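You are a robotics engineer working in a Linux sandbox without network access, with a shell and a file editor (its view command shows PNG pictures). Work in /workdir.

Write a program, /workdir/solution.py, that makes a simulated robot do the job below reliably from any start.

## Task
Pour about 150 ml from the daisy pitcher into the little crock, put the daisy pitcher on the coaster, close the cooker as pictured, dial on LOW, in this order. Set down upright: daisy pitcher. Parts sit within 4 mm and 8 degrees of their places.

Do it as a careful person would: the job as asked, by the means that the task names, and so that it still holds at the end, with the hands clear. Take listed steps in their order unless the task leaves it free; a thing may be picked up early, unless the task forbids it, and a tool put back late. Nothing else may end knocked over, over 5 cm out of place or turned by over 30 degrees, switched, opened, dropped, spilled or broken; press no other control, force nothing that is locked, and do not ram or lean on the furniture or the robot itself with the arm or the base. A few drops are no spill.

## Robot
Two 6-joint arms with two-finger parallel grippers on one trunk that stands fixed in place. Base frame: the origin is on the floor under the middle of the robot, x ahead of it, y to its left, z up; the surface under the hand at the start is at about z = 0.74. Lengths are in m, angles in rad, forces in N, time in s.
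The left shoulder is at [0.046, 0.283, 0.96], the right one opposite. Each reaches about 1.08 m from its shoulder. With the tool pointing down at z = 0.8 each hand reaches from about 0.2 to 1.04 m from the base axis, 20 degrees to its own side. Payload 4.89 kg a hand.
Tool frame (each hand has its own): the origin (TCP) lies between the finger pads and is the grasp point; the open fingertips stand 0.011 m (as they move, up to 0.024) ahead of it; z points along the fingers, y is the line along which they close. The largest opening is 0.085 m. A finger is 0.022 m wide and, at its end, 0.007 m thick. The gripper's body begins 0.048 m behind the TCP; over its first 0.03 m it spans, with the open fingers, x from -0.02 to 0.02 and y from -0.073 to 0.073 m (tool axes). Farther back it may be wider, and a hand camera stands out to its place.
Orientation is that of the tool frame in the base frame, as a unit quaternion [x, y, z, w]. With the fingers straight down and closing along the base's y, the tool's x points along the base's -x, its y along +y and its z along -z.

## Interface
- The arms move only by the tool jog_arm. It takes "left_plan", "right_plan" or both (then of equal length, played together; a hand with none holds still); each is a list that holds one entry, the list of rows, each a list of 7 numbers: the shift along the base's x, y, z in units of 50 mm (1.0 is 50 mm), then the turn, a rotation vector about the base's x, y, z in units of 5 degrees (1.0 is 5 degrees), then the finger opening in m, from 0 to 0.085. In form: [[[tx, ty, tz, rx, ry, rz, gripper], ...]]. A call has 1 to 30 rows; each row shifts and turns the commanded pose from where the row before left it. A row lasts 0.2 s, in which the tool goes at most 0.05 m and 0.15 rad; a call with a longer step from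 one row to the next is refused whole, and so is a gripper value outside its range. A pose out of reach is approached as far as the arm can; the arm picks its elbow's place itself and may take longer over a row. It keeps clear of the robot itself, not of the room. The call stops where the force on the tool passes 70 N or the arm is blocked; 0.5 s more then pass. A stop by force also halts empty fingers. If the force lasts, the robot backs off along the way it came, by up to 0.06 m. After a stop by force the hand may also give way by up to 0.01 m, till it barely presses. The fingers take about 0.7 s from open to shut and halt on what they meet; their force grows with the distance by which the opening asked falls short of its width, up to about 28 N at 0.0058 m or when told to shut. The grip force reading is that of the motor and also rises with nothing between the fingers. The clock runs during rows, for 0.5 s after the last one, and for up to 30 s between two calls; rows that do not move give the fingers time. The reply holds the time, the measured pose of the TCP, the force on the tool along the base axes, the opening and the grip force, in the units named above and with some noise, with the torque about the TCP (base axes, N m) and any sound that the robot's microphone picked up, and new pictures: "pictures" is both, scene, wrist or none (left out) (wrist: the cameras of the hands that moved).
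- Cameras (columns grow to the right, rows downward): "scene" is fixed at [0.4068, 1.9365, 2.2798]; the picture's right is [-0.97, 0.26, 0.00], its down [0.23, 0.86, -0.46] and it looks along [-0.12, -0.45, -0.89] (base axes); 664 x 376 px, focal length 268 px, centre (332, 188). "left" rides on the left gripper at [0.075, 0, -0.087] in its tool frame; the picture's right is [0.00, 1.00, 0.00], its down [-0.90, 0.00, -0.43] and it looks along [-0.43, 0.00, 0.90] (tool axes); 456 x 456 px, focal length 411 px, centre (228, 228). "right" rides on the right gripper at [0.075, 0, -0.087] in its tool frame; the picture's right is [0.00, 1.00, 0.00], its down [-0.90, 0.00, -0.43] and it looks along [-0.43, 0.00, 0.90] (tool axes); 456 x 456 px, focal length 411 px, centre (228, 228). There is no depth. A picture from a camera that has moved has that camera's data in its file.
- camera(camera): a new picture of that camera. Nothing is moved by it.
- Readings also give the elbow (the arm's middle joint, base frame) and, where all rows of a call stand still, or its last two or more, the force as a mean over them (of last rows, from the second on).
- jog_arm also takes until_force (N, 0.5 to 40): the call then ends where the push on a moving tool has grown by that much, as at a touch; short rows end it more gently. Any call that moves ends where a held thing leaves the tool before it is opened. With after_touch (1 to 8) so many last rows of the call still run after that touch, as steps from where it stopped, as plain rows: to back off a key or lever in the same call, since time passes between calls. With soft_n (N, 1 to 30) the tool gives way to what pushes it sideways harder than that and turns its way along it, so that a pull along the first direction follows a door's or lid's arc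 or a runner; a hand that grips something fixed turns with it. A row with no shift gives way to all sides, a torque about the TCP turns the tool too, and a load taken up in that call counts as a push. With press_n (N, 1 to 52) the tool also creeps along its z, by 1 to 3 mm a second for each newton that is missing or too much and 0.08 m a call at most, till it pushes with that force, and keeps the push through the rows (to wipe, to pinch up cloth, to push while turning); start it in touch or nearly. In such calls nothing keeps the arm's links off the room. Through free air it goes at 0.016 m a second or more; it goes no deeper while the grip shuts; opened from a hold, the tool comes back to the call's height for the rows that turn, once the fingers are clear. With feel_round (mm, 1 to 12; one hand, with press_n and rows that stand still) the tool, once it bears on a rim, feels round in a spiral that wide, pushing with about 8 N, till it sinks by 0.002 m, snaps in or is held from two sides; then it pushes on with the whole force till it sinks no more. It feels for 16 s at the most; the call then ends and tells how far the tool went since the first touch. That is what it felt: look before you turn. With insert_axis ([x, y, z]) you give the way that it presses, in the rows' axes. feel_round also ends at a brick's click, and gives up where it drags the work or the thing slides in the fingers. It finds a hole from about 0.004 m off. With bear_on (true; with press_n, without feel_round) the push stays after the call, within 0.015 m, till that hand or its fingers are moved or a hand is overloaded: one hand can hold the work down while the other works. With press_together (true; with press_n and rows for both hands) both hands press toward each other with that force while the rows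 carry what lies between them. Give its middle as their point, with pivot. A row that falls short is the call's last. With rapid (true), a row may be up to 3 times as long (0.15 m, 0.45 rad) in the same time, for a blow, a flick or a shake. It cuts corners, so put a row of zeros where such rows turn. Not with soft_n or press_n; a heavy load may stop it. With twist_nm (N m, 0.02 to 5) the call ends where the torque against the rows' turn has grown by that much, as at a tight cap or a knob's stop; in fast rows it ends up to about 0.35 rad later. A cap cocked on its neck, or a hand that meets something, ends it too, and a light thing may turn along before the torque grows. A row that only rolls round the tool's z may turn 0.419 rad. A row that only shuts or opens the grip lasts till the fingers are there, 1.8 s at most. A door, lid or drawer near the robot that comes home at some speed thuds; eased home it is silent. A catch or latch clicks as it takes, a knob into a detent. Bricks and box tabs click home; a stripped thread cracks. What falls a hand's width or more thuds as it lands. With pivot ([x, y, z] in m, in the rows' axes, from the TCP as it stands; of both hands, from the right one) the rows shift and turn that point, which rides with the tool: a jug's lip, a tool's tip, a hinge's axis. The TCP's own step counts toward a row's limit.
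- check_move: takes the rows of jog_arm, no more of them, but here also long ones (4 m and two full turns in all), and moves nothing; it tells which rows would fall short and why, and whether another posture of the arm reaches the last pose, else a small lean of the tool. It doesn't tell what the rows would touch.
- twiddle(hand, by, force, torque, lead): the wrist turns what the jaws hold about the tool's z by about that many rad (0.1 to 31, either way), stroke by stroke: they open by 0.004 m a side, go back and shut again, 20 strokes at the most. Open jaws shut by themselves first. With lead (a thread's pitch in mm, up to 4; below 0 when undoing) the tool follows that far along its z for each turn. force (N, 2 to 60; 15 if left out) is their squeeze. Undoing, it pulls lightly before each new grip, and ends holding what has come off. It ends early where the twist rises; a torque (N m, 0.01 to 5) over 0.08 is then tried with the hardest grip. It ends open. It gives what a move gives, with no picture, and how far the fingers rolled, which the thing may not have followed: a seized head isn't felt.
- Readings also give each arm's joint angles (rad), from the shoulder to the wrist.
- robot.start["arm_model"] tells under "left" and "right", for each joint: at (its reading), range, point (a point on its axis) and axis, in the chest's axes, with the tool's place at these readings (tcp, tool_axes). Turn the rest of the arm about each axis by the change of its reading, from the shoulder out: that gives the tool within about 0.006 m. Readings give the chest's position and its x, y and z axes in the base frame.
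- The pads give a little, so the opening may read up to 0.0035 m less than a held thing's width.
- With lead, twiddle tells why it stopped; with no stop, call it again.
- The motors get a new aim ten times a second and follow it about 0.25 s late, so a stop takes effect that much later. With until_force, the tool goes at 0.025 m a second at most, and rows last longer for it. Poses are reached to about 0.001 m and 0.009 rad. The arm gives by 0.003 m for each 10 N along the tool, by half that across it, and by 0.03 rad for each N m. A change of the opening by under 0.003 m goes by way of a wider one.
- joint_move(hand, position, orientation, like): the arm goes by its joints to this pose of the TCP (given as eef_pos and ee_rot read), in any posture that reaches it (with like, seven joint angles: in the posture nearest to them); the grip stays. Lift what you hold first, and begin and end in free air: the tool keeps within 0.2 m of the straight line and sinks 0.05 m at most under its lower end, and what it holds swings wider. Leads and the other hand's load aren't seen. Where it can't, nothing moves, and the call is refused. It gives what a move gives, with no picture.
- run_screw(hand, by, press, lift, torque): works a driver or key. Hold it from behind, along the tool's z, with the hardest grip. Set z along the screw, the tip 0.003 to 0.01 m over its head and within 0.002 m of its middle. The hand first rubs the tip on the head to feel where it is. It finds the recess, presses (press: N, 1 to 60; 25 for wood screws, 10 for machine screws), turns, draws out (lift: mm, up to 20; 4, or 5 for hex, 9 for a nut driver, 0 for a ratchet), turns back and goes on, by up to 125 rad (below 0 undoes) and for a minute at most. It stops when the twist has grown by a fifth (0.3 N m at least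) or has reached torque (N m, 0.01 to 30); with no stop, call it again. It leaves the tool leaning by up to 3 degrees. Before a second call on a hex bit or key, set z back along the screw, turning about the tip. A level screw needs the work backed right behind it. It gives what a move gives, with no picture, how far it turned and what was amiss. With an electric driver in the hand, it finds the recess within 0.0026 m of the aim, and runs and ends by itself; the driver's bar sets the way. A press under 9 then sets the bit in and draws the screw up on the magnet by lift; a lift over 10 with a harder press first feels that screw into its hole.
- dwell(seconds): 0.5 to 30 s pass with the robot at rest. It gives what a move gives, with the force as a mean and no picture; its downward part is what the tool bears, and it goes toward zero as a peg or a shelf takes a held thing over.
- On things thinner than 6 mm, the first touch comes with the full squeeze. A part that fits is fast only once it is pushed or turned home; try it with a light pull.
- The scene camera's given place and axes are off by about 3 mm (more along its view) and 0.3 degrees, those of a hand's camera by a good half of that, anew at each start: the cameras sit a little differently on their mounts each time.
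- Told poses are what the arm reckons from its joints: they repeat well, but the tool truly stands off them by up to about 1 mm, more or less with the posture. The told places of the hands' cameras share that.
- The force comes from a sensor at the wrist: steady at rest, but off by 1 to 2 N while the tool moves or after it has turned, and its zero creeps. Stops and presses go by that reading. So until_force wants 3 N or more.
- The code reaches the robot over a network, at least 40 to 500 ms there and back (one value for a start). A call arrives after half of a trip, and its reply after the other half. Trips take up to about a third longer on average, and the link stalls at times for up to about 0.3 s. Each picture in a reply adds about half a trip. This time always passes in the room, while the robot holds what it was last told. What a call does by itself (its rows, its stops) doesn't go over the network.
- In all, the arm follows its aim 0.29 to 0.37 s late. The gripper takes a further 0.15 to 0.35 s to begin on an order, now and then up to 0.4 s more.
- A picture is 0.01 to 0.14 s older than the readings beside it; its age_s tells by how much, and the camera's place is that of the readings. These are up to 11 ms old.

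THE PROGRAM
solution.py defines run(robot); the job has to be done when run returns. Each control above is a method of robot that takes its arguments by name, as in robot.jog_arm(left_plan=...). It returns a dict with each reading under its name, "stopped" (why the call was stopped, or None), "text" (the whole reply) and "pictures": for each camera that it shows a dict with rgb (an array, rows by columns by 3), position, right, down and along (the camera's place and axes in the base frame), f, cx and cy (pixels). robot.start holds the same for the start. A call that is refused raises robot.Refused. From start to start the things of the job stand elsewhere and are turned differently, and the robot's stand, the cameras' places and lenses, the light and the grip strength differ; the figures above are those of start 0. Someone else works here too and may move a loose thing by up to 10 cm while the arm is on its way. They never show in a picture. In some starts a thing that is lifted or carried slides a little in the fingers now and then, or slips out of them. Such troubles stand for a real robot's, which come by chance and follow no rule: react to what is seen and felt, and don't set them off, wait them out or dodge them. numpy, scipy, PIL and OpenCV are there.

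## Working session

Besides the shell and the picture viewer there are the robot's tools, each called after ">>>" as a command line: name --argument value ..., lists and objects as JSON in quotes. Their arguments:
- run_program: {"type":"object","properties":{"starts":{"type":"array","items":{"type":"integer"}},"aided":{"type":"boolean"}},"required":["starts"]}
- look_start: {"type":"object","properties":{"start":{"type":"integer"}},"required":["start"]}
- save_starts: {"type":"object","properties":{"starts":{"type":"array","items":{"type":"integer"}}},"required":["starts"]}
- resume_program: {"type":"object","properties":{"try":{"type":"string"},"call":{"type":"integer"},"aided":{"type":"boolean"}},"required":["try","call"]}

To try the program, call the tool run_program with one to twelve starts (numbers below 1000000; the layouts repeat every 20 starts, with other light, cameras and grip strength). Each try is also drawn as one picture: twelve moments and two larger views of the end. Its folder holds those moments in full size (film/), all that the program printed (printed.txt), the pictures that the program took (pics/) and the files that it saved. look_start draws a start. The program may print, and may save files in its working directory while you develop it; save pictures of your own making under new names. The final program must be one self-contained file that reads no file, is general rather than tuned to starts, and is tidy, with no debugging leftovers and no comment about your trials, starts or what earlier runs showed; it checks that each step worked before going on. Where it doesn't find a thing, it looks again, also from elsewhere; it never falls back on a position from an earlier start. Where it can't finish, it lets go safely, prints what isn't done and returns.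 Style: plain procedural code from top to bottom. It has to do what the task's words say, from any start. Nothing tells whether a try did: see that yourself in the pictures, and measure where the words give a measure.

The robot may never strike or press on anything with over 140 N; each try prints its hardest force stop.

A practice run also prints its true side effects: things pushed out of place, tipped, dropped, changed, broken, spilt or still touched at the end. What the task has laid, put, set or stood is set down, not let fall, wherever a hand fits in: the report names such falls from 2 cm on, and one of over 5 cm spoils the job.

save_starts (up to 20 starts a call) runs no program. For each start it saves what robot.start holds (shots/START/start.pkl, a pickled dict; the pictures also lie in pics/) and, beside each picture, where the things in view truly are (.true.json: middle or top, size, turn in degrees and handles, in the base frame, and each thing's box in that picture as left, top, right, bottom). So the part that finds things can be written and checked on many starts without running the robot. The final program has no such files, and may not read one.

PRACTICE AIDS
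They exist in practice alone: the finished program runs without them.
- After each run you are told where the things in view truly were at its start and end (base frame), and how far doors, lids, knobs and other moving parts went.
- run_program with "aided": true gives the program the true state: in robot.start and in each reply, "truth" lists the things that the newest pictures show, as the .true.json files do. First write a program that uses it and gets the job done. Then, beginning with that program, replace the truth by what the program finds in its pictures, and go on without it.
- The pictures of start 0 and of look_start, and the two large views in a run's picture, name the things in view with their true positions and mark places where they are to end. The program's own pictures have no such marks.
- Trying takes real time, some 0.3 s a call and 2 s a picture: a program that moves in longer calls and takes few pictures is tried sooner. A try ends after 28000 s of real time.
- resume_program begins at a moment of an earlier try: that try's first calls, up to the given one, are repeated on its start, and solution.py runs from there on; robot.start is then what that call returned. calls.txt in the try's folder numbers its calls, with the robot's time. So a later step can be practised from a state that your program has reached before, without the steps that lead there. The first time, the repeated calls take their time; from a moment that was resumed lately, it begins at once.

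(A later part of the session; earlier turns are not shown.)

```bash
cd /workdir && cat parts/30_motion.py parts/40_vision.py
```

```text
# ---------------------------------------------------------------- keeping clear

# The things' frames have z up. Cooker: middle of the crock's top, x to the dial. Pitcher: middle of
# the rim, x to the spout. Thermometer: middle of the head, x to the tip. Leaflet: middle of its foot,
# x to the reader. Board: top of its block, x along the board. The others: middle of the top.
# Their parts are boxes (three half sizes) and cylinders (radius, half height) round a middle.
SHAPES = {
    "cooker": [("cooker", (0, 0, -0.056), (COOKER_RADIUS, 0.056)), ("cooker", (0, 0, -0.03), (0.021, 0.091, 0.008)),
               ("panel", (0.1, 0, -0.098), (0.03, 0.04, 0.014)), ("dial", (0.102, 0, -0.075), (0.016, 0.009))],
    "pitcher": [("pitcher", (0, 0, -0.06), (PITCHER_RADIUS, 0.06)), ("handle", (-0.044, 0, -0.053), (0.017, 0.005, 0.036))],
    "coaster": [("coaster", (0, 0, -0.003), (COASTER_RADIUS, 0.003))],
    "seal": [("seal", (0, 0, -0.004), (SEAL_OUTER, 0.004))],
    "lid": [("lid", (0, 0, -0.041), (LID_RADIUS, 0.009)), ("knob", (0, 0, -0.016), (KNOB_RADIUS, 0.016))],
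    "thermometer": [("thermometer", (0, 0, 0), (0.006, 0.016, 0.016)), ("thermometer", (0.056, 0, 0), (0.055, 0.002, 0.002))],
    "board": [("block", (0, 0, -0.028), (0.015, 0.015, 0.028)), ("board", (0.14, 0.045, -0.05), (0.178, 0.085, 0.005))],
    "wall": [("wall", (-0.5, 0, 0), (0.5, 0.9, 1.5))],
}

# Balls (x, y, z, radius) that cover a thing while it is carried.
BALLS = {
    "pitcher": np.array([[0, 0, -z, 0.031] for z in (0.02, 0.045, 0.07, 0.095)]
                        + [[-0.05, 0, -z, 0.016] for z in (0.03, 0.06)]
                        + [[*0.022 * heading(a)[:2], -0.111, 0.009] for a in (0.0, 90.0, 180.0, 270.0)]),
    "seal": np.array([[*0.064 * heading(a)[:2], -0.004, 0.008] for a in np.arange(0.0, 360.0, 20.0)]),
    "lid": np.array([[*0.056 * heading(a)[:2], -0.038, 0.015] for a in np.arange(0.0, 360.0, 30.0)]),
    "thermometer": np.array([[x, 0, 0, 0.004] for x in np.linspace(0.02, PROBE_TIP[0], 8)]),
}


def clip_pose(side, angle):
    """A clip in the cooker's frame: origin on its hinge, z along its arm, x outward."""
    hinge = HINGE_OUT * heading(side) - HINGE_DOWN * UP
    return turned(standing(hinge, side), heading(side + 90), angle, hinge)


def carried(name, in_hand):
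    return np.column_stack([apply(in_hand, BALLS[name][:, :3]), BALLS[name][:, 3]])


def load_of(hand):
    return carried(*state["held"][hand]) if hand in state["held"] else ()


def solids():
    """What the arms must keep clear of, as (name, solid) pairs."""
    def part(pose, middle, half):
        return shifted(pose, pose[:3, :3] @ middle), half

    found = [("table", part(np.eye(4), (0.6, 0, TABLE - 0.5), (2, 2, 0.5))),
             ("trunk", part(np.eye(4), (-0.03, 0, 0.7), (0.17, 0.55, 0.1)))]
    for name, pose in scene.items():
        found += [(label, part(pose, middle, half)) for label, middle, half in SHAPES.get(name, [])]
    if "cooker" in scene:
        for side, angle in state["clips"].items():
            clip = scene["cooker"] @ clip_pose(side, angle)
            found += [("clips", part(clip, (0, 0, 0.023), (0.003, 0.012, 0.023))),
                      ("clips", part(clip, (-0.004, 0, 0.043), (0.02, 0.012, 0.004)))]
    if "leaflet" in scene:
        foot = scene["leaflet"]
        found.append(("leaflet", part(turned(foot, foot[:3, 1], -28, foot[:3, 3]), (-0.075, 0, 0.15), (0.08, 0.22, 0.155))))
    return found


def room_between(hand, joints, opening, load):
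    """The distance from the arm and its load to the other arm, less a margin, for each row of joints."""
    far = OTHER[hand]
    centres, radii = arm_balls(hand, joints, opening, load)
    theirs, sizes = arm_balls(far, joints_of(far), width_of(far), load_of(far))
    return (np.linalg.norm(centres[:, :, None] - theirs[0], axis=-1) - radii[:, None] - sizes).min((1, 2)) - 0.015


def clearance(hand, joints, opening, load=(), skip=(), other=False):
    """The least distance from the arm and its load to anything else, for each row of joints."""
    centres, radii = arm_balls(hand, joints, opening, load)
    gaps = []
    for name, solid in solids():
        if name not in skip:
            gaps.append((solid_distance(centres, solid) - radii).min(1))
    own = np.linalg.norm(centres[:, :-12, None] - centres[:, None, -10:], axis=-1)
    gaps.append((own - radii[:-12, None] - radii[-10:]).min((1, 2)) + 0.01)
    if other:
        gaps.append(room_between(hand, joints, opening, load))
    return np.min(gaps, 0)


def strain(hand, poses, opening, load=(), skip=(), other=False, joined=True):
    """How awkward a run of tool poses is: 0 with room to spare, inf if it can't be done."""
    joints, spare = solve_joints(hand, poses)
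    if spare.min() < 0 or (joined and np.abs(np.diff(joints, axis=0)).max(initial=0) > 1.3):
        return np.inf
    room = clearance(hand, joints, opening, load, skip, other).min()
    if room < 0.002:
        return np.inf
    return 2 * max(0.0, 1 - spare.min() / 0.3) ** 2 + 5 * max(0.0, 1 - room / 0.025) ** 2


def cheapest(options, extra_cost):
    """The (cost, *choice) option that is cheapest with extra_cost(*choice) added; None if none works."""
    best, least = None, np.inf
    for cost, *choice in sorted(options, key=lambda option: option[0]):
        if cost >= least:
            break
        cost += extra_cost(*choice)
        if cost < least:
            best, least = choice, cost
    return best


# ---------------------------------------------------------------- moving

def pose_of(hand):
    pose = np.eye(4)
    pose[:3, :3] = Rotation.from_quat(state["readings"][hand + "_ee_rot"]).as_matrix()
    pose[:3, 3] = state["readings"][hand + "_eef_pos"]
    return pose


def joints_of(hand):
    return np.delete(state["readings"][hand + "_joint angles"], 2)


def width_of(hand):
    return state["readings"][hand + "_grip_width"]


def play(hand, poses, rest=0, **options):
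    """Lead the tool through the poses, one row each, then rest. Returns why it stopped, or None."""
    rows, last = [], pose_of(hand)
    for pose in poses:
        for part in line(last, pose, 0.048, 0.145):
            shift, spin = difference(last, part)
            rows.append([*(shift / 0.05), *(np.degrees(spin) / 5)])
            last = part
    rows = [[float(v) for v in [*row, state["opening"][hand]]] for row in rows + [[0] * 6] * rest]
    for first in range(0, len(rows), 30):
        reply = state["robot"].jog_arm(**{hand + "_plan": [rows[first:first + 30]]}, **options)
        state["readings"] = reply
        if hand in state["held"] and width_of(hand) < 0.6 * state["held width"]:
            name, in_hand = state["held"].pop(hand)
            state["lost"][name] = pose_of(hand) @ in_hand
            raise Trouble(f"the {name} slipped out of the fingers")
        if reply["stopped"]:
            return reply["stopped"]
    return None


def go(hand, pose, step=0.035, **options):
    return play(hand, line(pose_of(hand), pose, step, ease="until_force" not in options), **options)


def settle(hand, pose, point=(0, 0, 0), within=0.0006):
    """Nudge the tool until the point that it carries (tool axes) is where `pose` would put it."""
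    for _ in range(3):
        miss = apply(pose, point) - apply(pose_of(hand), point)
        if np.abs(miss).max() < within or play(hand, [shifted(pose_of(hand), 0.8 * miss)]):
            return


def set_grip(hand, opening):
    state["opening"][hand] = opening
    play(hand, [], rest=4)
    return width_of(hand)


def joint_line(stations):
    """Rows of joint angles that lead through the stations."""
    rows = [stations[0]]
    for a, b in zip(stations, stations[1:]):
        count = max(2, int(np.ceil(np.abs((b - a) * [2, 2, 1.5, 1, 1, 1]).max() / 0.09)))
        part = np.arange(1, count + 1)[:, None] / count
        rows += list(a + (b - a) * part * part * (3 - 2 * part))
    return np.array(rows)


def free_route(hand, goal):
    """Stations (joint angles) of a clear way to the goal pose, or None. It may lead back the way that the hand came."""
    start = pose_of(hand)

    def raised(pose, lift):
        inward = unit(at_height(state["shoulder"][hand] - pose[:3, 3], 0))
        for pull in (0.0, 0.4, 1.0):
            joints, spare = solve_joints(hand, shifted(pose, lift * (UP + pull * inward)))
            if lift and spare[0] > 0:
                return [joints[0]]
        return []

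    ends, spare = solve_joints(hand, [start, goal])
    alone, shared = (clearance(hand, ends[1:], width_of(hand), load_of(hand), other=other)[0] for other in (False, True))
    if spare[1] < -0.05 or shared < min(alone, 0.02):
        return None
    tucked = np.array([ends[:, 0].mean(), -0.1, 1.5, 1.4, np.pi / 2, ends[:, 5].mean()])
    lifts = sorted(itertools.product((0.0, 0.08, 0.18), repeat=2), key=sum)
    plain = [raised(start, rise) + middle + raised(goal, drop) for middle in ([], [tucked]) for rise, drop in lifts]
    plain += [state["came by"][hand][::-1] + stations for stations in ([], [tucked])]
    chance = np.random.default_rng(0)
    roundabout = [list(np.clip(ends + chance.normal(0, wide, (2, 6)), JOINT_LOW, JOINT_HIGH)) for wide in np.linspace(0.1, 0.5, 100)]
    for wanted, stations in [*itertools.product((0.035, 0.012), plain), *itertools.product((0.025,), roundabout)]:
        route = joint_line([ends[0], *stations, ends[1]])
        room = clearance(hand, route, max(width_of(hand), state["opening"][hand]), load_of(hand), other=True)
        places = arm_points(hand, route)[-1][:, :3, 3]
        allowed = [room[end] - 0.004 + 0.2 * np.linalg.norm(places - places[end], axis=1) for end in (0, -1)]
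        if np.all(room >= np.minimum(wanted, np.minimum(*allowed))):
            return [ends[0], *stations, ends[1]]
    return None


def detour(hand, goal):
    """How much farther (rad) the joints go on a clear way to the goal than on the straight one."""
    route = free_route(hand, goal)
    if route is None:
        return np.inf
    return np.linalg.norm(np.diff(route, axis=0), axis=1).sum() - np.linalg.norm(route[-1] - route[0])


def travel(hand, goal, turns=2):
    """Take the tool to a pose by a clear way. The hands make way for each other, by so many turns at most."""
    route = free_route(hand, goal)
    if route is None and turns and OTHER[hand] not in state["held"]:
        park(OTHER[hand], turns - 1)
        route = free_route(hand, goal)
    if route is None:
        raise Trouble(f"there is no clear way for the {hand} hand")
    state["came by"][hand] = route[:-1]
    stopped = play(hand, list(arm_points(hand, joint_line(route)[1:])[-1]))
    if np.linalg.norm(difference(pose_of(hand), goal)[0]) > 0.01:
        raise Trouble(f"the {hand} hand was held up ({stopped})")


def park(hand, turns=1):
    """Draw a hand up and aside, out of the other one's way."""
    for swing in (15.0, 40.0, 65.0, 85.0):
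        place = state["shoulder"][hand] + 0.36 * heading(-SIDE[hand] * swing) + 0.26 * UP
        if "cooker" not in scene or level_gap(place, scene["cooker"][:3, 3]) > 0.45:
            break
    if np.linalg.norm(pose_of(hand)[:3, 3] - place) > 0.02:
        travel(hand, tool_pose(place, 180 - SIDE[hand] * swing), turns)


def reach(hand, goal, opening):
    """Travel with the fingers at this opening, and with the other hand out of the way."""
    park(OTHER[hand])
    if opening != state["opening"][hand]:
        set_grip(hand, opening)
    travel(hand, goal)


# ---------------------------------------------------------------- matching outlines to pictures
# An outline is an array of edge points of a thing, in the thing's own frame. Each row holds the
# point, the way that the edge runs (with the outside on its right), how far it bulges out to that
# side (for the flank of a rod), and how the inside differs from the outside: weights for red, green
# and blue, as multiples of the table's colour, and one for a difference of any kind.

LIGHT = np.array([3.0, 2.0, 0.0, 0.0])
DARK = -LIGHT
GREY = np.array([-3.0, 0.0, 3.0, 0.0])
RED = np.array([12.0, -12.0, 0.0, 0.0])
UNLIKE = np.array([0.0, 0.0, 0.0, 3.0])


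def curve(points, tint, bulge=0.0):
    return np.hstack([points, unit(np.gradient(points, axis=0)), np.tile([bulge, *tint], (len(points), 1))])


def ring(radius, z, tint, count=48):
    return curve(radius * heading(np.arange(-1, count + 1) * 360 / count) + z * UP, tint)[1:-1]


def edge(a, b, tint, count=6):
    return curve(np.linspace(a, b, count), tint)


def rod(points, radius, tint):
    return np.vstack([curve(points, tint, radius), curve(points[::-1], tint, radius)])


def both_sides(*parts):
    half = np.vstack(parts)
    return np.vstack([half, half * [1, -1, 1, -1, 1, -1, 1, 1, 1, 1, 1]])


def placed(pose, outline):
    return np.hstack([apply(pose, outline[:, :3]), outline[:, 3:6] @ pose[:3, :3].T, outline[:, 6:]])


def eye(view):
    return view["camera"][:3, 3]


def pixel_of(view, local):
    return view["centre"] + view["f"] * local[..., :2] / np.maximum(local[..., 2:], 1e-3)


def project(view, points):
    return pixel_of(view, apply(np.linalg.inv(view["camera"]), points))


def on_level(view, pixels, z):
    flat = (np.asarray(pixels, float) - view["centre"]) / view["f"]
    rays = np.concatenate([flat, np.ones_like(flat[..., :1])], -1) @ view["camera"][:3, :3].T
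    return eye(view) + rays * (z - eye(view)[2]) / np.minimum(rays[..., 2:], -0.05)


def sample(image, pixels):
    """Bilinear values at pixel positions of any shape; zero outside the picture."""
    flat = np.asarray(pixels, np.float32).reshape(-1, 2)
    grid = np.pad(flat, ((0, -len(flat) % 512), (0, 0))).reshape(-1, 512, 2)
    values = cv2.remap(image, grid, None, cv2.INTER_LINEAR)
    return values.reshape(-1, *image.shape[2:])[:len(flat)].reshape(*np.shape(pixels)[:-1], *image.shape[2:])


def contrasts(view, outline, poses, blur):
    """For each pose and edge point: how well the picture shows that edge (-1 to 1), and whether it is in sight."""
    local = np.float32(np.linalg.inv(view["camera"]) @ poses)
    outline, turns = np.float32(outline), np.swapaxes(local[:, :3, :3], 1, 2)
    points = outline[:, :3] @ turns + local[:, None, :3, 3]
    out = unit(np.cross(points, outline[:, 3:6] @ turns))
    taps = [points + (outline[:, 6:7] + side * blur / view["f"] * points[..., 2:]) * out for side in (-1, 1)]
    inside, outside = (sample(view["colours"], pixel_of(view, tap)) for tap in taps)
    change = (inside - outside)[..., :3]
    strength = (change * outline[:, 7:10]).sum(-1) + outline[:, 10] * np.abs(change).max(-1)
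    between_fingers = np.abs(points[..., 0]) < view["opening"] / 2 + 0.003
    seen = np.minimum(inside[..., 3], outside[..., 3]) > np.where(between_fingers, 0.49, 0.99)
    return seen * strength / np.hypot(strength, 0.8), seen


def match(views, outline, poses, blur=2.0):
    """How well (up to 1) the pictures show the outline at each pose; what is out of sight counts a little."""
    poses = np.reshape(poses, (-1, 4, 4))
    parts = [contrasts(view, outline, poses, blur) for view in views]
    return np.mean([(value + 0.2 * ~seen).mean(1) for value, seen in parts], 0)


def support(views, outline, pose):
    """The match of those edge points that are in sight; 0 if too few of them are."""
    values, seen = np.concatenate([contrasts(view, outline, pose[None], 2.0) for view in views], 2)
    return values.sum() / seen.sum() if seen.sum() > 0.2 * len(outline) else 0.0


def best_of(views, pose, values, outline_at):
    """(value, match) of the value whose outline the pictures show best."""
    merits = [support(views, outline_at(value), pose) for value in values]
    return values[int(np.argmax(merits))], max(merits)


def refine(views, outline, pose, spread, axes=None, blur=4.0, rounds=14, crowd=200):
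    """The nearby pose that matches best. It may shift along and turn round the axes of the frame
    `axes` (its own, if None) by about `spread`: three lengths and three angles."""
    axes = pose if axes is None else axes
    scale = np.array([*spread[:3], *np.radians(spread[3:])])
    chance = np.random.default_rng(0)
    middle, scatter = np.zeros(6), np.diag(scale > 0).astype(float)
    for width in np.maximum(blur * 0.8 ** np.arange(rounds), 1.0):
        steps = chance.multivariate_normal(middle, scatter, crowd)
        merit = match(views, outline, stepped(pose, axes, steps * scale), width) - 0.002 * (steps ** 2).sum(1)
        best = steps[np.argsort(-merit)[:20]]
        scatter = 0.3 * scatter + 0.7 * (best - middle).T @ (best - middle) / len(best)
        middle = best.mean(0)
    return stepped(pose, axes, [middle * scale])[0]


def seen_near(view, outline, pose):
    """The pose, shifted a little along its x and y, at which the picture shows the outline; None if it doesn't."""
    seen = refine([view], outline, pose, (0.0015, 0.0015, 0, 0, 0, 0))
    return seen if support([view], outline, seen) > SURE and np.linalg.norm(difference(pose, seen)[0]) < 0.005 else None


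def view_of(reply, hand):
    """A hand camera's picture: its colours as multiples of the wood's, and a mask that is 1 but for 0.5 on the fingers."""
    picture = reply["pictures"][hand]
    camera = frame(np.zeros(3), picture["along"], np.array(picture["right"]))
    tool = camera @ np.linalg.inv(MOUNT)
    tool[:3, 3] = reply[hand + "_eef_pos"]
    rgb = cv2.GaussianBlur(np.asarray(picture["rgb"], np.float32), (0, 0), 0.7)
    warm = rgb[rgb[..., 0] >= np.minimum(1.4, (rgb[..., 0] / (rgb[..., 2] + 1)).max()) * rgb[..., 2]]
    wood = np.median(warm[warm[:, 0] >= np.median(warm[:, 0])], 0) + 10
    view = {"camera": tool @ state["mount"][hand], "tool": tool, "opening": reply[hand + "_grip_width"], "f": picture["f"],
            "centre": np.array([picture["cx"], picture["cy"]]) - 0.5}
    free = np.ones(rgb.shape[:2], np.float32)
    half, tip = view["opening"] / 2, fingertip(view["opening"])
    for side in (1, -1):
        corners = [(x, side * (half + y), tip + z) for x in (-0.013, 0.013)
                   for y, z in ((-0.001, 0.002), (0.009, 0.002), (-0.001, -0.05), (0.034, -0.05))]
        hull = cv2.convexHull(np.int32(project(view, apply(tool, corners))))
        cv2.fillConvexPoly(free, hull, 0.5)
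    view["colours"] = np.dstack([rgb / wood, free]).astype(np.float32)
    return view


def calibrate(hand, replies):
    """Learn how the camera sits on its mount from where it sees the open fingers."""
    half, tip = 0.0426, fingertip(0.0852)
    pads = both_sides(edge((-0.0107, half, tip - 0.034), (-0.0107, half, tip - 0.008), LIGHT, 10),
                      edge((-0.005, half, tip + 0.0008), (0.005, half, tip + 0.0008), LIGHT, 10),
                      edge((0.0094, half + 0.001, tip), (0.0094, half + 0.006, tip), UNLIKE, 10),
                      edge((0.011, half + 0.0067, tip - 0.007), (0.011, half + 0.0067, tip - 0.025), UNLIKE, 8),
                      edge((0.011, half + 0.0016, tip - 0.007), (0.011, half + 0.0016, tip - 0.034), LIGHT, 10))
    views = [dict(view_of(reply, hand), camera=MOUNT) for reply in replies]
    for view in views:
        view["colours"][..., 3] = 1
    seen = refine(views, pads, np.eye(4), (0.0016, 0.0016, 0.0025, 0.15, 0.15, 0.15), MOUNT, 10, 22)
    if match(views, pads, seen)[0] > 0.5:
        state["mount"][hand] = np.linalg.inv(seen) @ MOUNT
```

```bash
cd /workdir && cat parts/45_things.py parts/50_find.py
```

```text
# ---------------------------------------------------------------- what the things look like

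def spout_flare(around):
    return 0.0064 * np.exp(-(around / 19.2) ** 2)


def pitcher_rim(radius, tint, step=10.0):
    around = np.arange(step / 2 - 180, 180, step)
    return curve((radius + spout_flare(around[:, None])) * heading(around), tint)


def head_rim(x):
    arc = HEAD_RADIUS * heading(np.sign(x) * np.linspace(-50, 50, 9))
    return curve(arc[:, ::-1] + (x, 0, 0), STEEL)


STEEL = GREY + UNLIKE / 2
FLANGE = ring(FLANGE_RADIUS, -0.004, DARK)
PANEL = both_sides(edge((0.126, 0.039, -0.084), (0.092, 0.039, -0.084), DARK / 2 + GREY, 10),
                   edge((0.13, 0.012, -0.084), (0.13, 0.036, -0.084), DARK / 2 + GREY, 6))
POINTER = np.vstack([rod(np.linspace((0.004, 0, 0), (0.014, 0, 0), 10), 0.0011, RED),
                     both_sides(edge((0.014, 0.0045, 0), (-0.014, 0.0045, 0), LIGHT, 5))])
CLIP_HOOK = both_sides(edge((-0.0235, 0.01, 0.044), (-0.0235, 0.002, 0.044), DARK, 3),
                       edge((0.0015, 0.002, 0.046), (0.0015, 0.01, 0.046), DARK, 3),
                       edge((0.015, 0.002, 0.046), (0.015, 0.01, 0.046), GREY, 3),
                       edge((-0.002, 0.012, 0.046), (-0.02, 0.012, 0.046), DARK, 3))
CLIP_ARM = both_sides(edge((-0.002, 0.012, 0.042), (-0.002, 0.012, 0.014), DARK / 2 + GREY, 7),
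                      edge((-0.023, 0.002, 0.046), (-0.023, 0.01, 0.046), DARK / 2 + GREY, 3))
CLIP_TAB = both_sides(edge((0.014, 0.011, 0.046), (0.003, 0.011, 0.046), LIGHT + GREY, 5),
                      edge((0.015, 0.002, 0.045), (0.015, 0.009, 0.045), LIGHT + GREY, 4),
                      edge((0.0015, 0.009, 0.046), (0.0015, 0.002, 0.046), LIGHT + GREY, 4))
RIM = np.vstack([pitcher_rim(PITCHER_BORE, LIGHT), pitcher_rim(PITCHER_RADIUS, (DARK - RED) / 2)])
MOUTH = pitcher_rim(PITCHER_BORE, LIGHT / 2, 4.0)
SHORE = ring(PITCHER_BORE, 0.0, 4 * UNLIKE, 72)
HANDLE = rod(np.linspace((-0.035, 0, -0.021), (-0.054, 0, -0.026), 12), 0.005, RED)
SEAL_TOP, SEAL_FOOT = (np.vstack([ring(SEAL_OUTER, z, RED / 2), ring(SEAL_INNER, z, -RED / 2)]) for z in (-0.0005, -0.0075))
LID_RING = np.vstack([ring(LID_RADIUS, -0.0397, GREY), ring(0.048, -0.037, UNLIKE, 24)])
KNOB = np.vstack([ring(KNOB_RADIUS, -0.001, DARK, 24), ring(0.0053, 0.0, 2 * DARK, 8)])
KNOB_FLANKS = rod(np.linspace((0, 0, -0.002), (0, 0, -0.022), 12), KNOB_RADIUS, DARK)
PROBE = np.vstack([rod(np.linspace((0.016, 0, 0), (0.104, 0, 0), 16), 0.002, STEEL),
                   rod(np.linspace((-0.004, 0, 0), (0.004, 0, 0), 4), HEAD_RADIUS, UNLIKE)])
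UPRIGHT_STEM = rod(np.linspace((0.016, 0, 0), (0.104, 0, 0), 24), 0.0019, DARK / 2 + UNLIKE)
HEAD = np.vstack([head_rim(-HEAD_THICKNESS / 2), head_rim(HEAD_THICKNESS / 2)])
FACE = np.vstack([ring(0.016, 0.0, LIGHT, 24), ring(0.0015, 0.0, DARK, 8)])
NEEDLE = rod(np.linspace((0.003, 0, 0), (0.011, 0, 0), 9), 0.0006, RED + DARK / 2)
BOARD = np.vstack([ring(0.0025, 0.0, DARK, 12)] + [
    edge((*a, -0.045), (*b, -0.045), LIGHT + UNLIKE, 8)
    for a, b in (((0.02, -0.039), (0.2, -0.039)), ((0.2, 0.13), (-0.03, 0.13)), ((-0.038, 0.125), (-0.038, 0.03)))])
LYING = turned(np.eye(4), heading(90.0), 8.0, np.zeros(3))   # the thermometer on its head and its tip
LEAFLET = both_sides(edge((0, 0.01, 0.002), (0, 0.21, 0.002), GREY, 10), edge((0, 0.215, 0), (-0.085, 0.215, 0.16), GREY, 6))
OUTLINES = {
    "pitcher": np.vstack([RIM, HANDLE]),
    "coaster": ring(COASTER_RADIUS, 0.0, DARK + RED / 6),
    "seal": SEAL_TOP,
    "lid": np.vstack([LID_RING, KNOB]),
    "thermometer": np.vstack([PROBE, HEAD]),
}

# For each thing: a round mark to search for, the heights at which it may lie, the play that it has
# in height and in tilt, the distance for a close look, and how well that look must match it.
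SEARCH = {
    "cooker": (ring(0.071, 0.0, DARK / 4 + UNLIKE / 2, 20), [CROCK_TOP], 0.0, 0.0, 0.28, 0.45),
    "pitcher": (ring(PITCHER_BORE, 0.0, GREY, 16), [TABLE + PITCHER_HEIGHT], 0.002, 0.0, 0.21, 0.62),
    "coaster": (ring(COASTER_RADIUS, 0.0, DARK, 20), [COASTER_TOP], 0.0, 0.0, 0.33, 0.62),
    "seal": (OUTLINES["seal"][::4], [TABLE + 0.024, SEAL_SEATED], 0.01, 3.0, 0.28, 0.55),
    "lid": (LID_RING[:48:2], [TABLE + 0.058, KNOB_SEATED], 0.006, 6.0, 0.22, 0.5),
    "thermometer": (ring(0.011, 0.008, GREY, 12), [TABLE + 0.02], 0.0, 0.0, 0.26, 0.52),
}
# For each thing that is carried: what shows of it then, and by about how much (three lengths, three
# angles; y is across the pads, z is the thing's) it sits askew when it is held snugly and when it has slid.
HELD = {
    "pitcher": (MOUTH, (0.001, 0.0005, 0.001, 0, 0, 1.5), (0.003, 0.0002, 0.004, 0, 4, 1)),
    "seal": (np.vstack([SEAL_TOP, SEAL_FOOT]), (0.001, 0.0003, 0.001, 0, 0, 0), (0.003, 0, 0.002, 1, 4, 0.5)),
    "lid": (np.vstack([ring(LID_RADIUS, -0.0397, STEEL), KNOB, KNOB_FLANKS]), (0.001, 0.0003, 0.001, 0, 0, 0), (0.003, 0, 0.003, 1, 4, 0)),
    "thermometer": (UPRIGHT_STEM, (0, 0.0003, 0.001, 0, 1.2, 0.7), (0, 0.0005, 0.003, 0, 4, 2)),
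}
POINTED = ("cooker", "pitcher", "thermometer")   # the others are round
LIKELY, SURE = 0.3, 0.42   # how well an outline must match to be worth a look, and to be believed where it is expected


def clip_outline(side, angle):
    """What shows of a clip from above."""
    return placed(clip_pose(side, angle), CLIP_ARM if angle > 50 else CLIP_HOOK)


def knob_is_covered():
    return "thermometer" in scene and scene["thermometer"][2, 3] > KNOB_SEATED


def outline_of(name):
    if name == "lid" and knob_is_covered():
        return LID_RING
    if name != "cooker":
        return OUTLINES[name]
    clips = [clip_outline(side, angle) for side, angle in state["clips"].items()]
    return np.vstack([PANEL, *clips] + [FLANGE] * (not state["covered"]))


def likeness(views, name, pose):
    """How sure the pictures are of the thing at this pose. The part that matches worst counts extra."""
    parts = {"thermometer": [PROBE[:16], PROBE[16:32], HEAD[:9], HEAD[9:]],
             "lid": [LID_RING] if knob_is_covered() else [LID_RING, KNOB]}
    merits = [match(views, part, pose)[0] for part in parts.get(name, [outline_of(name)])]
    return (min(merits) + np.mean(merits)) / 2


def hidden(viewpoint, points):
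    """Which of the points lie behind or in one of the known things."""
    rays = points[..., None, :] + np.geomspace(0.005, 0.3, 16)[:, None] * unit(viewpoint - points)[..., None, :]
    return np.any([solid_distance(rays, solid).min(-1) < 0.002 for _, solid in solids()], 0)


def screened(viewpoint, points, hand):
    """Which of the points lie behind this arm or what it holds."""
    centres, radii = arm_balls(hand, joints_of(hand), width_of(hand), load_of(hand))
    rays, offsets = points - viewpoint, centres[0] - viewpoint
    along = np.clip(rays @ offsets.T / (rays ** 2).sum(1, keepdims=True), 0, 1)
    return (np.linalg.norm(offsets - along[..., None] * rays[:, None], axis=-1) < radii).any(1)


def uncluttered(view, height):
    """The view with the pink checked cloth masked, and all that the known things cover of the level at this height."""
    red, green, blue, mask = np.moveaxis(view["colours"], -1, 0)
    rows, columns = mask.shape
    pixels = np.stack(np.meshgrid(np.arange(1.5, columns, 4), np.arange(1.5, rows, 4)), -1)
    free = cv2.resize(np.float32(~hidden(eye(view), on_level(view, pixels, height))), (columns, rows))
    pink = np.float32((red > green) & (blue > 1.3 * green) & (blue > 0.5))
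    cloth = cv2.GaussianBlur(pink, (0, 0), 0.012 * view["f"] / (eye(view)[2] - TABLE)) > 0.1
    return dict(view, colours=np.dstack([red, green, blue, mask * free * ~cloth]))


def sight(whole, name):
    """(likeness, pose) of what looks most like the thing in this picture."""
    mark, heights, rise, tilt = SEARCH[name][:4]
    outline, found = outline_of(name), []
    slim, spin = name == "thermometer", 3.5 * (name in POINTED)
    rows, columns = whole["colours"].shape[:2]
    pixels = np.stack(np.meshgrid(np.arange(0, columns, 4), np.arange(0, rows, 4)), -1)
    spins = np.array([standing(np.zeros(3), turn) for turn in np.arange(0.0, 360.0, 3.0 if name in POINTED else 360.0)])
    for height in heights:
        view = uncluttered(whole, height + 0.01)
        poses = np.tile(np.eye(4), (*pixels.shape[:2], 1, 1))
        poses[..., :3, 3] = on_level(view, pixels, height)
        blur = 0.007 * view["f"] / (eye(view)[2] - height) if slim else 4.0
        merit = match([view], mark, poses, blur).reshape(pixels.shape[:2])
        peaks = merit == ndimage.maximum_filter(merit, 9)
        for pose in poses[peaks][np.argsort(-merit[peaks])[:8 if slim else 3]]:
            for spread in ((0.005, 0.005, rise / 2, 0, 0, spin), (0.002, 0.002, rise, 0, 0, spin)):
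                options = standing(pose[:3, 3]) @ spins @ (LYING if slim else np.eye(4))
                pose = options[np.argmax(match([view], outline, options, 4.0))]
                pose = refine([view], outline, pose, spread, standing(pose[:3, 3]))
            found.append((likeness([view], name, pose), pose))
            if tilt:
                pivot = standing(apply(pose, mark[:, :3].mean(0)))
                pose = refine([view], outline, pose, (0.003, 0.003, rise / 2, tilt, tilt, 0), pivot, 10.0, 18)
                found.append((likeness([view], name, pose) - 0.04, pose))
    return max(found, key=lambda option: option[0])


# ---------------------------------------------------------------- finding things

def look(hand):
    """A new view from a hand's camera. Its first few with open fingers also serve to calibrate it."""
    play(hand, [], rest=1, pictures="wrist")
    replies = state["finger pictures"][hand]
    if len(replies) < 3 and width_of(hand) > WIDE_OPEN - 0.0002:
        replies.append(state["readings"])
        calibrate(hand, replies)
    return view_of(state["readings"], hand)


def look_at(hands, points, distance, elevation=90.0, dislike=lambda way: 0.0, lowest=TABLE, middle=None):
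    """Bring one of the hands to where its camera has the points in plain sight, and look.
    `dislike` puts a cost on the direction from the points to the camera."""
    points = np.reshape(points, (-1, 3))
    middle = (points.min(0) + points.max(0)) / 2 if middle is None else middle
    ways = [(90.0, 0.0)] + list(itertools.product((78.0, 66.0, 54.0, 42.0, 30.0), np.arange(0.0, 360.0, 30.0)))
    rolls = np.array([standing(np.zeros(3), roll) for roll in np.arange(0.0, 360.0, 30.0)]) @ np.linalg.inv(MOUNT)
    options = []
    for (rise, around), farther in itertools.product(ways, (1.0, 1.4)):
        way = np.cos(np.radians(rise)) * heading(around) + np.sin(np.radians(rise)) * UP
        place = middle + farther * distance * way
        cost = abs(rise - elevation) / 10 + 8 * (farther - 1) + 12 * hidden(place, points + 0.008 * way).mean() + dislike(way)
        poses = frame(place, -way, heading(around + 90)) @ rolls
        local = (points - place) @ (poses @ MOUNT)[:, :3, :3]
        across, down = np.abs(local[..., 0]) / local[..., 2], local[..., 1] / local[..., 2]
        missed = (np.maximum(across, np.abs(down)) > 0.5) | ((across > 0.32) & (down > 0.09))
        for hand in hands:
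            joints, spare = solve_joints(hand, poses)
            effort = np.abs((joints - joints_of(hand)) * [1, 1, 0.7, 0.5, 0.5, 0.4]).max(1) + 10 * missed.mean(1)
            if OTHER[hand] in state["held"]:
                effort += 12 * screened(place, points, OTHER[hand]).mean()
            options += [(cost + effort[i], hand, poses[i]) for i in np.flatnonzero((spare > 0) & (poses[:, 2, 3] > lowest))]

    def crowding(hand, pose):
        busy = OTHER[hand] in state["held"]
        if clearance(hand, solve_joints(hand, pose)[0], WIDE_OPEN, other=busy)[0] < 0.03:
            return np.inf
        return strain(hand, [pose], WIDE_OPEN) + (detour(hand, pose) if busy else 0.0)

    state["opening"].update({hand: WIDE_OPEN for hand in hands})
    choice = cheapest(options, crowding)
    if choice is None:
        raise Trouble("there is no place to look from")
    hand, pose = choice
    if OTHER[hand] not in state["held"] and screened((pose @ MOUNT)[:3, 3], points, OTHER[hand]).any():
        park(OTHER[hand])
    travel(hand, pose)
    return look(hand)


def overview(hands, place):
    """A wide view of the table round a place, from above all that stands on it."""
    view = look_at(hands, at_height(place, CROCK_TOP + 0.01) + 0.08 * heading(np.arange(0.0, 360.0, 45.0)), 0.44, lowest=TABLE + 0.38)
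    state["overviews"].append(view)
    return view


def guesses(name, hands, last):
    """Poses at which the thing may be: where it last was, then what old and new wide views show."""
    enough = SEARCH[name][5]
    if last is not None:
        yield last
    else:
        doubtful = []
        for view in state["overviews"][::-1]:
            merit, pose = sight(view, name)
            if merit > enough:
                yield pose
            elif merit > enough - 0.12:
                doubtful.append(pose)
        yield from doubtful[:3]
    near = scene.get("cooker", standing([0.65, 0.05, TABLE])) if last is None else last
    places = [np.array([x, y, TABLE]) for x, y in itertools.product((0.42, 0.8), (-0.3, 0.0, 0.3, 0.6))]
    for place in [near[:3, 3]] + sorted(places, key=lambda place: level_gap(place, near[:3, 3])):
        try:
            merit, pose = sight(overview(hands, place), name)
        except Trouble:
            continue
        if merit > enough - 0.12:
            yield pose


def points_of(name, pose):
    """What a look at the thing should show; of a part on the cooker, that too."""
    points = apply(pose, outline_of(name)[::4, :3])
    if name in ("seal", "lid") and level_gap(pose[:3, 3], scene["cooker"][:3, 3]) < 0.03:
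        return np.vstack([points, points_of("cooker", scene["cooker"])])
    return points


def find(name, hands=HANDS):
    """Search until a close look shows the thing, note its pose and return that view."""
    last, (distance, enough) = scene.pop(name, None), SEARCH[name][4:]
    if name in state["lost"]:
        last = standing(at_height(state["lost"].pop(name)[:3, 3], SEARCH[name][1][0]))
    for guess in guesses(name, hands, last):
        for _ in range(2):
            middle = None if name == "thermometer" else guess[:3, 3]
            view = look_at(hands, points_of(name, guess), distance, lowest=guess[2, 3] + 0.08, middle=middle)
            merit, pose = sight(view, name)
            if merit > enough and level_gap(pose[:3, 3], guess[:3, 3]) < 0.04:
                scene[name] = pose
                return view
            if merit < enough - 0.12:
                break
            guess = pose
    raise Trouble(f"the {name} is nowhere to be seen")


def confirm(views, name):
    """Whether the pictures show the thing about where it was; if so, its pose is brought up to date."""
    spin = 1.5 * (name in POINTED)
    pose = refine(views, outline_of(name), scene[name], (0.003, 0.003, 0, 0, 0, spin), standing(scene[name][:3, 3]), 6.0)
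    if support(views, outline_of(name), pose) < LIKELY:
        return False
    scene[name] = pose
    return True


def watch(hand, name, distance=0.33):
    """Let a free hand see, from aside, that a thing is still in its place, or else find it anew."""
    before = scene.pop(name)
    try:
        view = look_at([hand], points_of(name, before), distance, 50.0, lowest=KNOB_SEATED + 0.05)
    finally:
        scene[name] = before
    if confirm([view], name) and level_gap(scene[name][:3, 3], before[:3, 3]) < 0.005:
        scene[name] = before
        return view
    return find(name, [hand])


def find_leaflet():
    """Note the leaflet, which leans behind the cooker, and the wall behind it."""
    cooker = scene["cooker"]
    views = state["overviews"]
    spots = np.array(list(itertools.product(np.arange(-0.46, -0.12, 0.01), np.arange(-0.4, 0.4, 0.02), [TABLE - CROCK_TOP])))
    best = -1.0, None
    for turn in np.arange(-28.0, 29.0, 4.0):
        poses = np.tile(standing(np.zeros(3), facing(cooker) + turn), (len(spots), 1, 1))
        poses[:, :3, 3] = apply(cooker, spots)
        pose = poses[np.argmax(match(views, LEAFLET, poses, 8.0))]
        pose = refine(views, LEAFLET, pose, (0.008, 0.02, 0, 0, 0, 3), blur=8.0)
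        best = max(best, (match(views, LEAFLET, pose)[0], pose), key=lambda option: option[0])
    if support(views, LEAFLET, best[1]) < SURE:
        raise Trouble("the leaflet is nowhere to be seen")
    scene["leaflet"] = best[1]
    scene["wall"] = standing(best[1][:3, 3] - 0.25 * cooker[:3, 0], facing(cooker))


def find_board(view):
    """Note the drying board by its edges and the hole in its block, which stands near the seal."""
    seal = at_height(scene["seal"][:3, 3], TABLE + 0.055)
    poses = np.array([standing(seal - far * heading(around), around - 23.2)
                      for far in np.arange(0.11, 0.121, 0.002) for around in np.arange(0.0, 360.0, 1.0)])
    merit = match([view], BOARD, poses, 3.0)
    if merit.max() > SURE:
        scene["board"] = poses[np.argmax(merit)]


def survey():
    find("cooker")
    for beside in ((0.0, -0.1, 0), (0.12, 0.2, 0), (-0.15, 0.15, 0)):
        overview(HANDS, apply(scene["cooker"], beside))
    find_leaflet()
    find("pitcher")
    find("coaster")
    find_board(find("seal"))
    find("lid")
    find("thermometer")


def bare_table(place):
    """Whether the wide views show nothing but the table's wood round this place."""
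    points = np.vstack([place + radius * heading(np.arange(0.0, 360.0, 4.0)) for radius in (0.01, 0.025, 0.04, 0.055)])
    if any(solid_distance(place + np.outer([0.0, 0.05, 0.1], UP), solid).min() < 0.075 for name, solid in solids() if name != "table"):
        return False
    for view in state["overviews"]:
        colours = sample(view["colours"], project(view, points))
        if colours[:, 3].min() > 0.99 and colours[:, 0].min() > 0.5 and np.ptp(colours[:, :3], axis=1).max() < 0.4:
            return True
    return False


def free_spots(near):
    """Bare places on the table round a point, the nearest first."""
    shifts = sorted(itertools.product(np.arange(-0.4, 0.41, 0.04), np.arange(-0.4, 0.41, 0.04), [0.0]), key=np.linalg.norm)
    return list(filter(bare_table, at_height(near, TABLE) + shifts))


# ---------------------------------------------------------------- taking and setting down

def take(name, hand, grip, opening, width, way_in):
    """Grip a thing; `grip` is the tool's pose in the thing's frame."""
    reach(hand, shifted(scene[name] @ grip, way_in), opening)
    if not confirm([look(hand)], name):
        raise Trouble(f"the {name} is no longer where it was")
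    goal = scene[name] @ grip
    go(hand, shifted(goal, 0.6 * way_in))
    go(hand, goal, 0.005, until_force=5)
    if np.linalg.norm(difference(pose_of(hand), goal)[0]) < 0.004:
        settle(hand, goal, within=0.001)
        if abs(set_grip(hand, 0.0) - width) < 0.004:
            state.update({"held width": width, "taken from": scene.pop(name), "let go at": opening})
            state["held"][hand] = name, np.linalg.inv(grip)
            return
        set_grip(hand, opening)
    go(hand, shifted(goal, way_in))
    raise Trouble(f"the grip on the {name} failed")


def held_pose(hand):
    return pose_of(hand) @ state["held"][hand][1]


def tool_for(hand, pose):
    """The tool pose that brings the held thing to this pose."""
    return pose @ np.linalg.inv(state["held"][hand][1])


def check_hold(hand, views):
    """See how the held thing sits in the fingers now. It takes a clearly better match to believe that it slid."""
    name, tool, before = state["held"][hand][0], pose_of(hand), held_pose(hand)
    outline, snug, slid = HELD[name]
    axes = frame(tool[:3, 3], before[:3, 2], tool[:3, 0])
    far = refine(views, outline, before, np.multiply(slid, (2.5, 0, 2.5, 0, 4, 0)), axes, 4.0 if name == "thermometer" else 10.0, 4, 2000)
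    tries = [refine(views, outline, before, snug, axes, 6.0, 20), refine(views, outline, far, 0.3 * np.array(slid), axes, 4.0, 20)]
    pose = tries[np.argmax(match(views, outline, tries) - [0.0, 0.06])]
    if support(views, outline, pose) > LIKELY:
        state["held"][hand] = name, np.linalg.inv(tool) @ pose


def lower(hand, pose, point=(0, 0, 0), above=0.01):
    """Lower the held thing toward a pose until it bears on something. Returns by how much it is too high."""
    goal = tool_for(hand, pose)
    go(hand, shifted(goal, above * UP))
    settle(hand, shifted(goal, above * UP), apply(state["held"][hand][1], point))
    start = pose_of(hand)
    depths = np.concatenate([np.arange(0.005, above - 0.008, 0.005), above + np.arange(-0.008, 0.012, 0.0015)])
    play(hand, [shifted(start, -depth * UP) for depth in depths], until_force=5)
    return pose_of(hand)[2, 3] - goal[2, 3]


def release(hand, back=0.06):
    """Let go of the held thing where it is, and draw back."""
    pose = held_pose(hand)
    scene[state["held"].pop(hand)[0]] = pose
    set_grip(hand, state["let go at"])
    go(hand, backed(pose_of(hand), back))
```

```bash
cd /workdir && cat parts/60_pour.py
```

```text
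# ---------------------------------------------------------------- pouring

def held_at_tilt(tilt):
    """The ml that stay in the pitcher when it is tipped this far toward its spout."""
    x = np.linspace(-PITCHER_BORE, PITCHER_BORE, 400)
    depth = np.clip(SPOUT_SILL - (PITCHER_BORE - x) * np.tan(np.radians(tilt)), 0, None)
    return 1e6 * np.sum(2 * np.sqrt(np.abs(PITCHER_BORE ** 2 - x ** 2)) * depth) * (x[1] - x[0])


def tilt_keeping(ml):
    ml = np.clip(ml, held_at_tilt(89.0) + 0.01, held_at_tilt(0.0) - 0.01)
    return brentq(lambda tilt: held_at_tilt(tilt) - ml, 0.0, 89.0)


def trace_mouth(view, rough, before):
    """The held pitcher's exact pose, nearest to `before`, from the inner edge of its rim, which shows about where `rough` has it."""
    pixels = project(view, apply(rough, MOUTH[:, None, :3] * np.linspace(1.06, 0.94, 80)[:, None]))
    red, _, _, mask = np.moveaxis(sample(view["colours"], pixels), -1, 0)
    slope = ndimage.gaussian_filter1d(red, 4.0, order=1, mode="nearest")
    found = pixels[np.arange(len(pixels)), slope.argmax(1)][(mask.min(1) > 0.4) & (red[:, -1] > red[:, 0] + 0.2)]
    if len(found) < len(pixels) / 3:
        return None
    axes = frame(before[:3, 3], before[:3, 2], view["tool"][:3, 0])

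    def moved(step):
        return stepped(before, axes, [step * [0.001, 0.001, 0.001, 0, 0.02, 0.02]])[0]

    def misses(step):
        x, y, _ = on_level(dict(view, camera=np.linalg.inv(moved(step)) @ view["camera"]), found, 0.0).T
        return 1000 * (np.hypot(x, y) - PITCHER_BORE - spout_flare(np.degrees(np.arctan2(y, x))))

    step = np.zeros(6)
    for loss in ("soft_l1", "cauchy"):
        step = least_squares(misses, step, loss=loss, f_scale=0.04).x
    return moved(step) if np.median(np.abs(misses(step))) < 0.1 else None


def milk_in(view, pitcher):
    """The ml in the upright pitcher, from where the milk meets its wall; None if that can't be seen."""
    mouth = np.zeros(view["colours"].shape[:2], np.float32)
    cv2.fillPoly(mouth, [np.int32(project(view, apply(pitcher, 0.97 * MOUTH[:, :3])))], 1.0)
    view = dict(view, colours=np.dstack([np.sqrt(view["colours"][..., :3]), mouth]))
    depths, slants = np.reshape(np.meshgrid(np.arange(0.01, PITCHER_DEPTH - 0.003, 0.0005), np.linspace(-0.04, 0.04, 21)), (2, -1, 1))
    poses = np.tile(np.eye(4), (len(depths), 1, 1))
    poses[:, :3, 3] = pitcher[:3, 3] - depths * (pitcher[:3, 2] + slants * np.cross(view["tool"][:3, 1], UP))
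    values, seen = contrasts(view, SHORE, poses, 1.5)
    merit = values.sum(1) / (seen.sum(1) + 8)
    return 1e6 * np.pi * PITCHER_BORE ** 2 * (PITCHER_DEPTH - depths[np.argmax(merit), 0]) if merit.max() > LIKELY else None


def inspect_pitcher(hand):
    """See how the pitcher sits in the fingers. Returns the ml in it, or None if they can't be seen."""
    view, before = look(hand), held_pose(hand)
    check_hold(hand, [view])
    pitcher = trace_mouth(view, held_pose(hand), before)
    if pitcher is None:
        return None
    state["held"][hand] = "pitcher", np.linalg.inv(pose_of(hand)) @ pitcher
    return milk_in(view, pitcher)


def measure_milk(hand):
    milk = inspect_pitcher(hand) or inspect_pitcher(hand)
    if milk is None:
        raise Trouble("the level in the pitcher can't be seen")
    return milk


def pouring_pose(toward, tilt):
    """The pitcher tipped toward a bearing, its lip over the crock and its belly clear of the rim."""
    a = np.radians(max(tilt, 1.0))
    height = CROCK_TOP + 0.026 + min(PITCHER_HEIGHT * np.cos(a), 0.05 / np.tan(a))
    lip = at_height(scene["cooker"][:3, 3], height) - 0.012 * heading(toward)
    return turned(standing(lip - SPOUT_OUT * heading(toward), toward), heading(toward + 90), tilt, lip)


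def carrying_pose(below, spout):
    return standing(at_height(below[:3, 3], CROCK_TOP + PITCHER_HEIGHT + 0.04), spout)


def upright_way(hand, in_hand, a, b, step=0.03, turn=0.12):
    """Tool poses that carry the upright pitcher from a to b, turning it the way the wrist allows."""
    short = wrap(facing(b) - facing(a))
    shift = b[:3, 3] - a[:3, 3]
    first = standing(a[:3, 3], facing(a)) @ np.linalg.inv(in_hand)
    for spin in (short, short - np.copysign(360, short)):
        count = int(1.5 * max(np.linalg.norm(shift) / step, np.radians(abs(spin)) / turn)) + 2
        parts = [t * t * (3 - 2 * t) for t in np.linspace(0, 1, count)]
        way = [shifted(turned(first, UP, t * spin, a[:3, 3]), t * shift) for t in parts]
        if np.abs(np.diff(solve_joints(hand, way)[0], axis=0)).max() < 1.3:
            break
    return way


def carrying_strain(hand, in_hand, a, b):
    return strain(hand, upright_way(hand, in_hand, a, b, 0.1, 0.5), 2 * PITCHER_RADIUS,
                  carried("pitcher", in_hand), ("pitcher", "handle"))


def best_turn(start, cost):
    """(cost, bearing) of the bearing near `start` that costs least; the cost is inf if none works."""
    choice = cheapest([(abs(turn) / 150, start + turn) for turn in np.arange(-180.0, 180.0, 20.0)], cost)
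    return (np.inf, start) if choice is None else (cost(*choice) + abs(choice[0] - start) / 150, choice[0])


def plan_pour(hand, in_hand, start):
    """The best (cost, bearing) for pouring with this grip, from the carrying pose `start`."""
    def cost(toward):
        tipping = [pouring_pose(toward, tilt) @ np.linalg.inv(in_hand) for tilt in (0, 25, 45, 60, 72, 86)]
        total = strain(hand, tipping, 2 * PITCHER_RADIUS, carried("pitcher", in_hand), ("pitcher", "handle"))
        if np.isfinite(total):
            total += carrying_strain(hand, in_hand, start, carrying_pose(scene["cooker"], toward))
        return total

    return best_turn(facing(start), cost)


def standing_strain(hand, in_hand, start, pose):
    """How awkward it is to carry the pitcher from `start` to stand at `pose`, and to draw back from it."""
    down = pose @ np.linalg.inv(in_hand)
    total = strain(hand, [down, backed(down, 0.07)], WIDE_OPEN, skip=("pitcher", "handle"))
    if np.isfinite(total):
        over = carrying_pose(pose, facing(pose))
        total += carrying_strain(hand, in_hand, start, over) + carrying_strain(hand, in_hand, over, shifted(pose, 0.04 * UP))
    return total


def on_coaster(spout):
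    return standing(scene["coaster"][:3, 3] + PITCHER_HEIGHT * UP, spout)


def plan_standing(hand, in_hand, start):
    return best_turn(facing(start), lambda spout: standing_strain(hand, in_hand, start, on_coaster(spout)))


def neck_grip(side, lean):
    """The tool round the pitcher's neck, its camera `side` degrees from the spout."""
    return tool_pose(-0.028 * UP, side, lean)


def neck_strain(hand, grip):
    tool = scene["pitcher"] @ grip
    way = [backed(tool, back) for back in (0.09, 0.06, 0.03, 0.0)] + [shifted(tool, 0.15 * UP)]
    return strain(hand, way, 0.08, skip=("pitcher",))


def plan_pouring_grip():
    """(hand, grip) that serves for pouring, seeing the level and setting down; None if there is none."""
    def cost(hand, grip):
        total, in_hand = neck_strain(hand, grip), np.linalg.inv(grip)
        if np.isfinite(total):
            pouring, toward = plan_pour(hand, in_hand, carrying_pose(scene["pitcher"], facing(scene["pitcher"])))
            total += pouring
            if np.isfinite(total):
                total += plan_standing(hand, in_hand, carrying_pose(scene["cooker"], toward))[0]
        return total

    return cheapest([(abs(side) / 10 + abs(lean - 30) / 8, hand, neck_grip(side, lean))
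                     for hand, side, lean in itertools.product(HANDS, (0.0, -12.0, 12.0, -24.0, 24.0), (24, 30, 36))], cost)


def plan_shift():
    """(hand, grip, pose): how to stand the pitcher on a free spot where it can be gripped for pouring."""
    pitcher = scene["pitcher"]
    start = carrying_pose(pitcher, facing(pitcher))
    grips = [(hand, neck_grip(side, lean)) for hand, side, lean
             in itertools.product(HANDS, np.arange(0.0, 360.0, 15.0), range(-60, 61, 10))]
    grips = [(neck_strain(hand, grip) + abs(grip[0, 1]) - grip[2, 0], hand, grip) for hand, grip in grips]
    grips = sorted((option for option in grips if np.isfinite(option[0])), key=lambda option: option[0])[:12]
    options = []
    for place in [at_height(pitcher[:3, 3], TABLE)] + free_spots(pitcher[:3, 3]):
        for shoulder, turn in itertools.product(state["shoulder"].values(), (0.0, -40.0, 40.0, -80.0, 80.0)):
            cost = 8 * level_gap(place, pitcher[:3, 3]) + 10 * abs(level_gap(place, shoulder) - 0.7) + abs(turn) / 60
            options.append((cost, standing(place + PITCHER_HEIGHT * UP, bearing(place - shoulder) + turn)))
    for _, pose in sorted(options, key=lambda option: option[0]):
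        choice = cheapest(grips, lambda hand, grip: standing_strain(hand, np.linalg.inv(grip), start, pose))
        if choice is not None:
            scene["pitcher"] = pose
            serves = plan_pouring_grip() is not None
            scene["pitcher"] = pitcher
            if serves:
                return *choice, pose
    raise Trouble("the pitcher can't be reached")


def lift_pitcher(hand, grip):
    take("pitcher", hand, grip, WIDE_OPEN, 2 * PITCHER_RADIUS, -0.09 * (scene["pitcher"] @ grip)[:3, 2])
    raise_pitcher(hand)


def raise_pitcher(hand):
    pitcher = held_pose(hand)
    go(hand, tool_for(hand, carrying_pose(pitcher, facing(pitcher))), 0.02)


def carry_pitcher(hand, below, spout):
    way = upright_way(hand, state["held"][hand][1], held_pose(hand), carrying_pose(below, spout))
    if room_between(hand, solve_joints(hand, [*way, tool_for(hand, below)])[0], WIDE_OPEN, load_of(hand)).min() < 0.05:
        park(OTHER[hand])
    play(hand, way)


def stand_pitcher(hand, pose):
    carry_pitcher(hand, pose, facing(pose))
    go(hand, tool_for(hand, shifted(pose, 0.04 * UP)), 0.025)
    inspect_pitcher(hand)
    lower(hand, pose)
    release(hand, 0.08)


def tip_pitcher(hand, toward, brink, final):
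    """Tip the pitcher over the crock to the brink of pouring, slowly on to `final`, and back. Returns the ml left."""
    def swing(tilts, rest=0):
        play(hand, [tool_for(hand, pouring_pose(toward, tilt)) for tilt in tilts], rest)

    go(hand, tool_for(hand, pouring_pose(toward, 0)))
    swing(np.linspace(0, brink, int(brink / 4) + 2)[1:])
    swing(np.linspace(brink, final, int((final - brink) / 2) + 2)[1:], rest=14)
    tipped = pose_of(hand)
    swing(np.linspace(final, 0, 16)[1:], rest=6)
    seen = measure_milk(hand)
    reached = angle_between((tipped @ state["held"][hand][1])[:3, 2], UP)
    return max(seen, held_at_tilt(min(reached, 89.0)))


def pour():
    find("pitcher")
    choice = plan_pouring_grip()
    if choice is None:
        hand, grip, pose = plan_shift()
        lift_pitcher(hand, grip)
        stand_pitcher(hand, pose)
        find("pitcher")
        choice = plan_pouring_grip()
    if choice is None:
        raise Trouble("the pitcher can't be gripped for pouring")
    hand, grip = choice
    lift_pitcher(hand, grip)
    for watched in (False, True):
        cost, toward = plan_pour(hand, state["held"][hand][1], held_pose(hand))
        if np.isinf(cost):
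            raise Trouble("the crock can't be reached")
        carry_pitcher(hand, pouring_pose(toward, 0), toward)
        if not watched:
            watch(OTHER[hand], "cooker")
            park(OTHER[hand])
    milk = measure_milk(hand)
    keep = max(state.setdefault("milk at first", milk) - POUR_ML, 0.0)
    for farther in (0.0, 0.0, 1.5, 3.0):
        if milk < keep + 9:
            break
        if np.linalg.norm(difference(np.linalg.inv(grip), state["held"][hand][1])[0]) > 0.01:
            raise Trouble("the pitcher has slid in the fingers")
        milk = tip_pitcher(hand, toward, max(tilt_keeping(milk) - 12, 10.0), tilt_keeping(keep + 1) + farther)
    raise_pitcher(hand)
    if milk > keep + 15:
        raise Trouble("too little milk came out")
    print(f"Poured about {state['milk at first'] - milk:.0f} ml.")


def put_pitcher_on_coaster():
    if not state["held"]:
        find("pitcher")
        if level_gap(scene["pitcher"][:3, 3], scene["coaster"][:3, 3]) < 0.01:
            return
        choice = plan_pouring_grip() or plan_shift()[:2]
        lift_pitcher(*choice)
    hand, = state["held"]
    for watched in (False, True):
        cost, spout = plan_standing(hand, state["held"][hand][1], held_pose(hand))
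        if np.isinf(cost):
            raise Trouble("the coaster can't be reached")
        if not watched:
            carry_pitcher(hand, on_coaster(spout), spout)
            watch(OTHER[hand], "coaster", 0.42)
            park(OTHER[hand])
    stand_pitcher(hand, on_coaster(spout))
    if not confirm([look(hand)], "pitcher") or level_gap(scene["pitcher"][:3, 3], scene["coaster"][:3, 3]) > 0.01:
        raise Trouble("the pitcher doesn't stand on the coaster")
```

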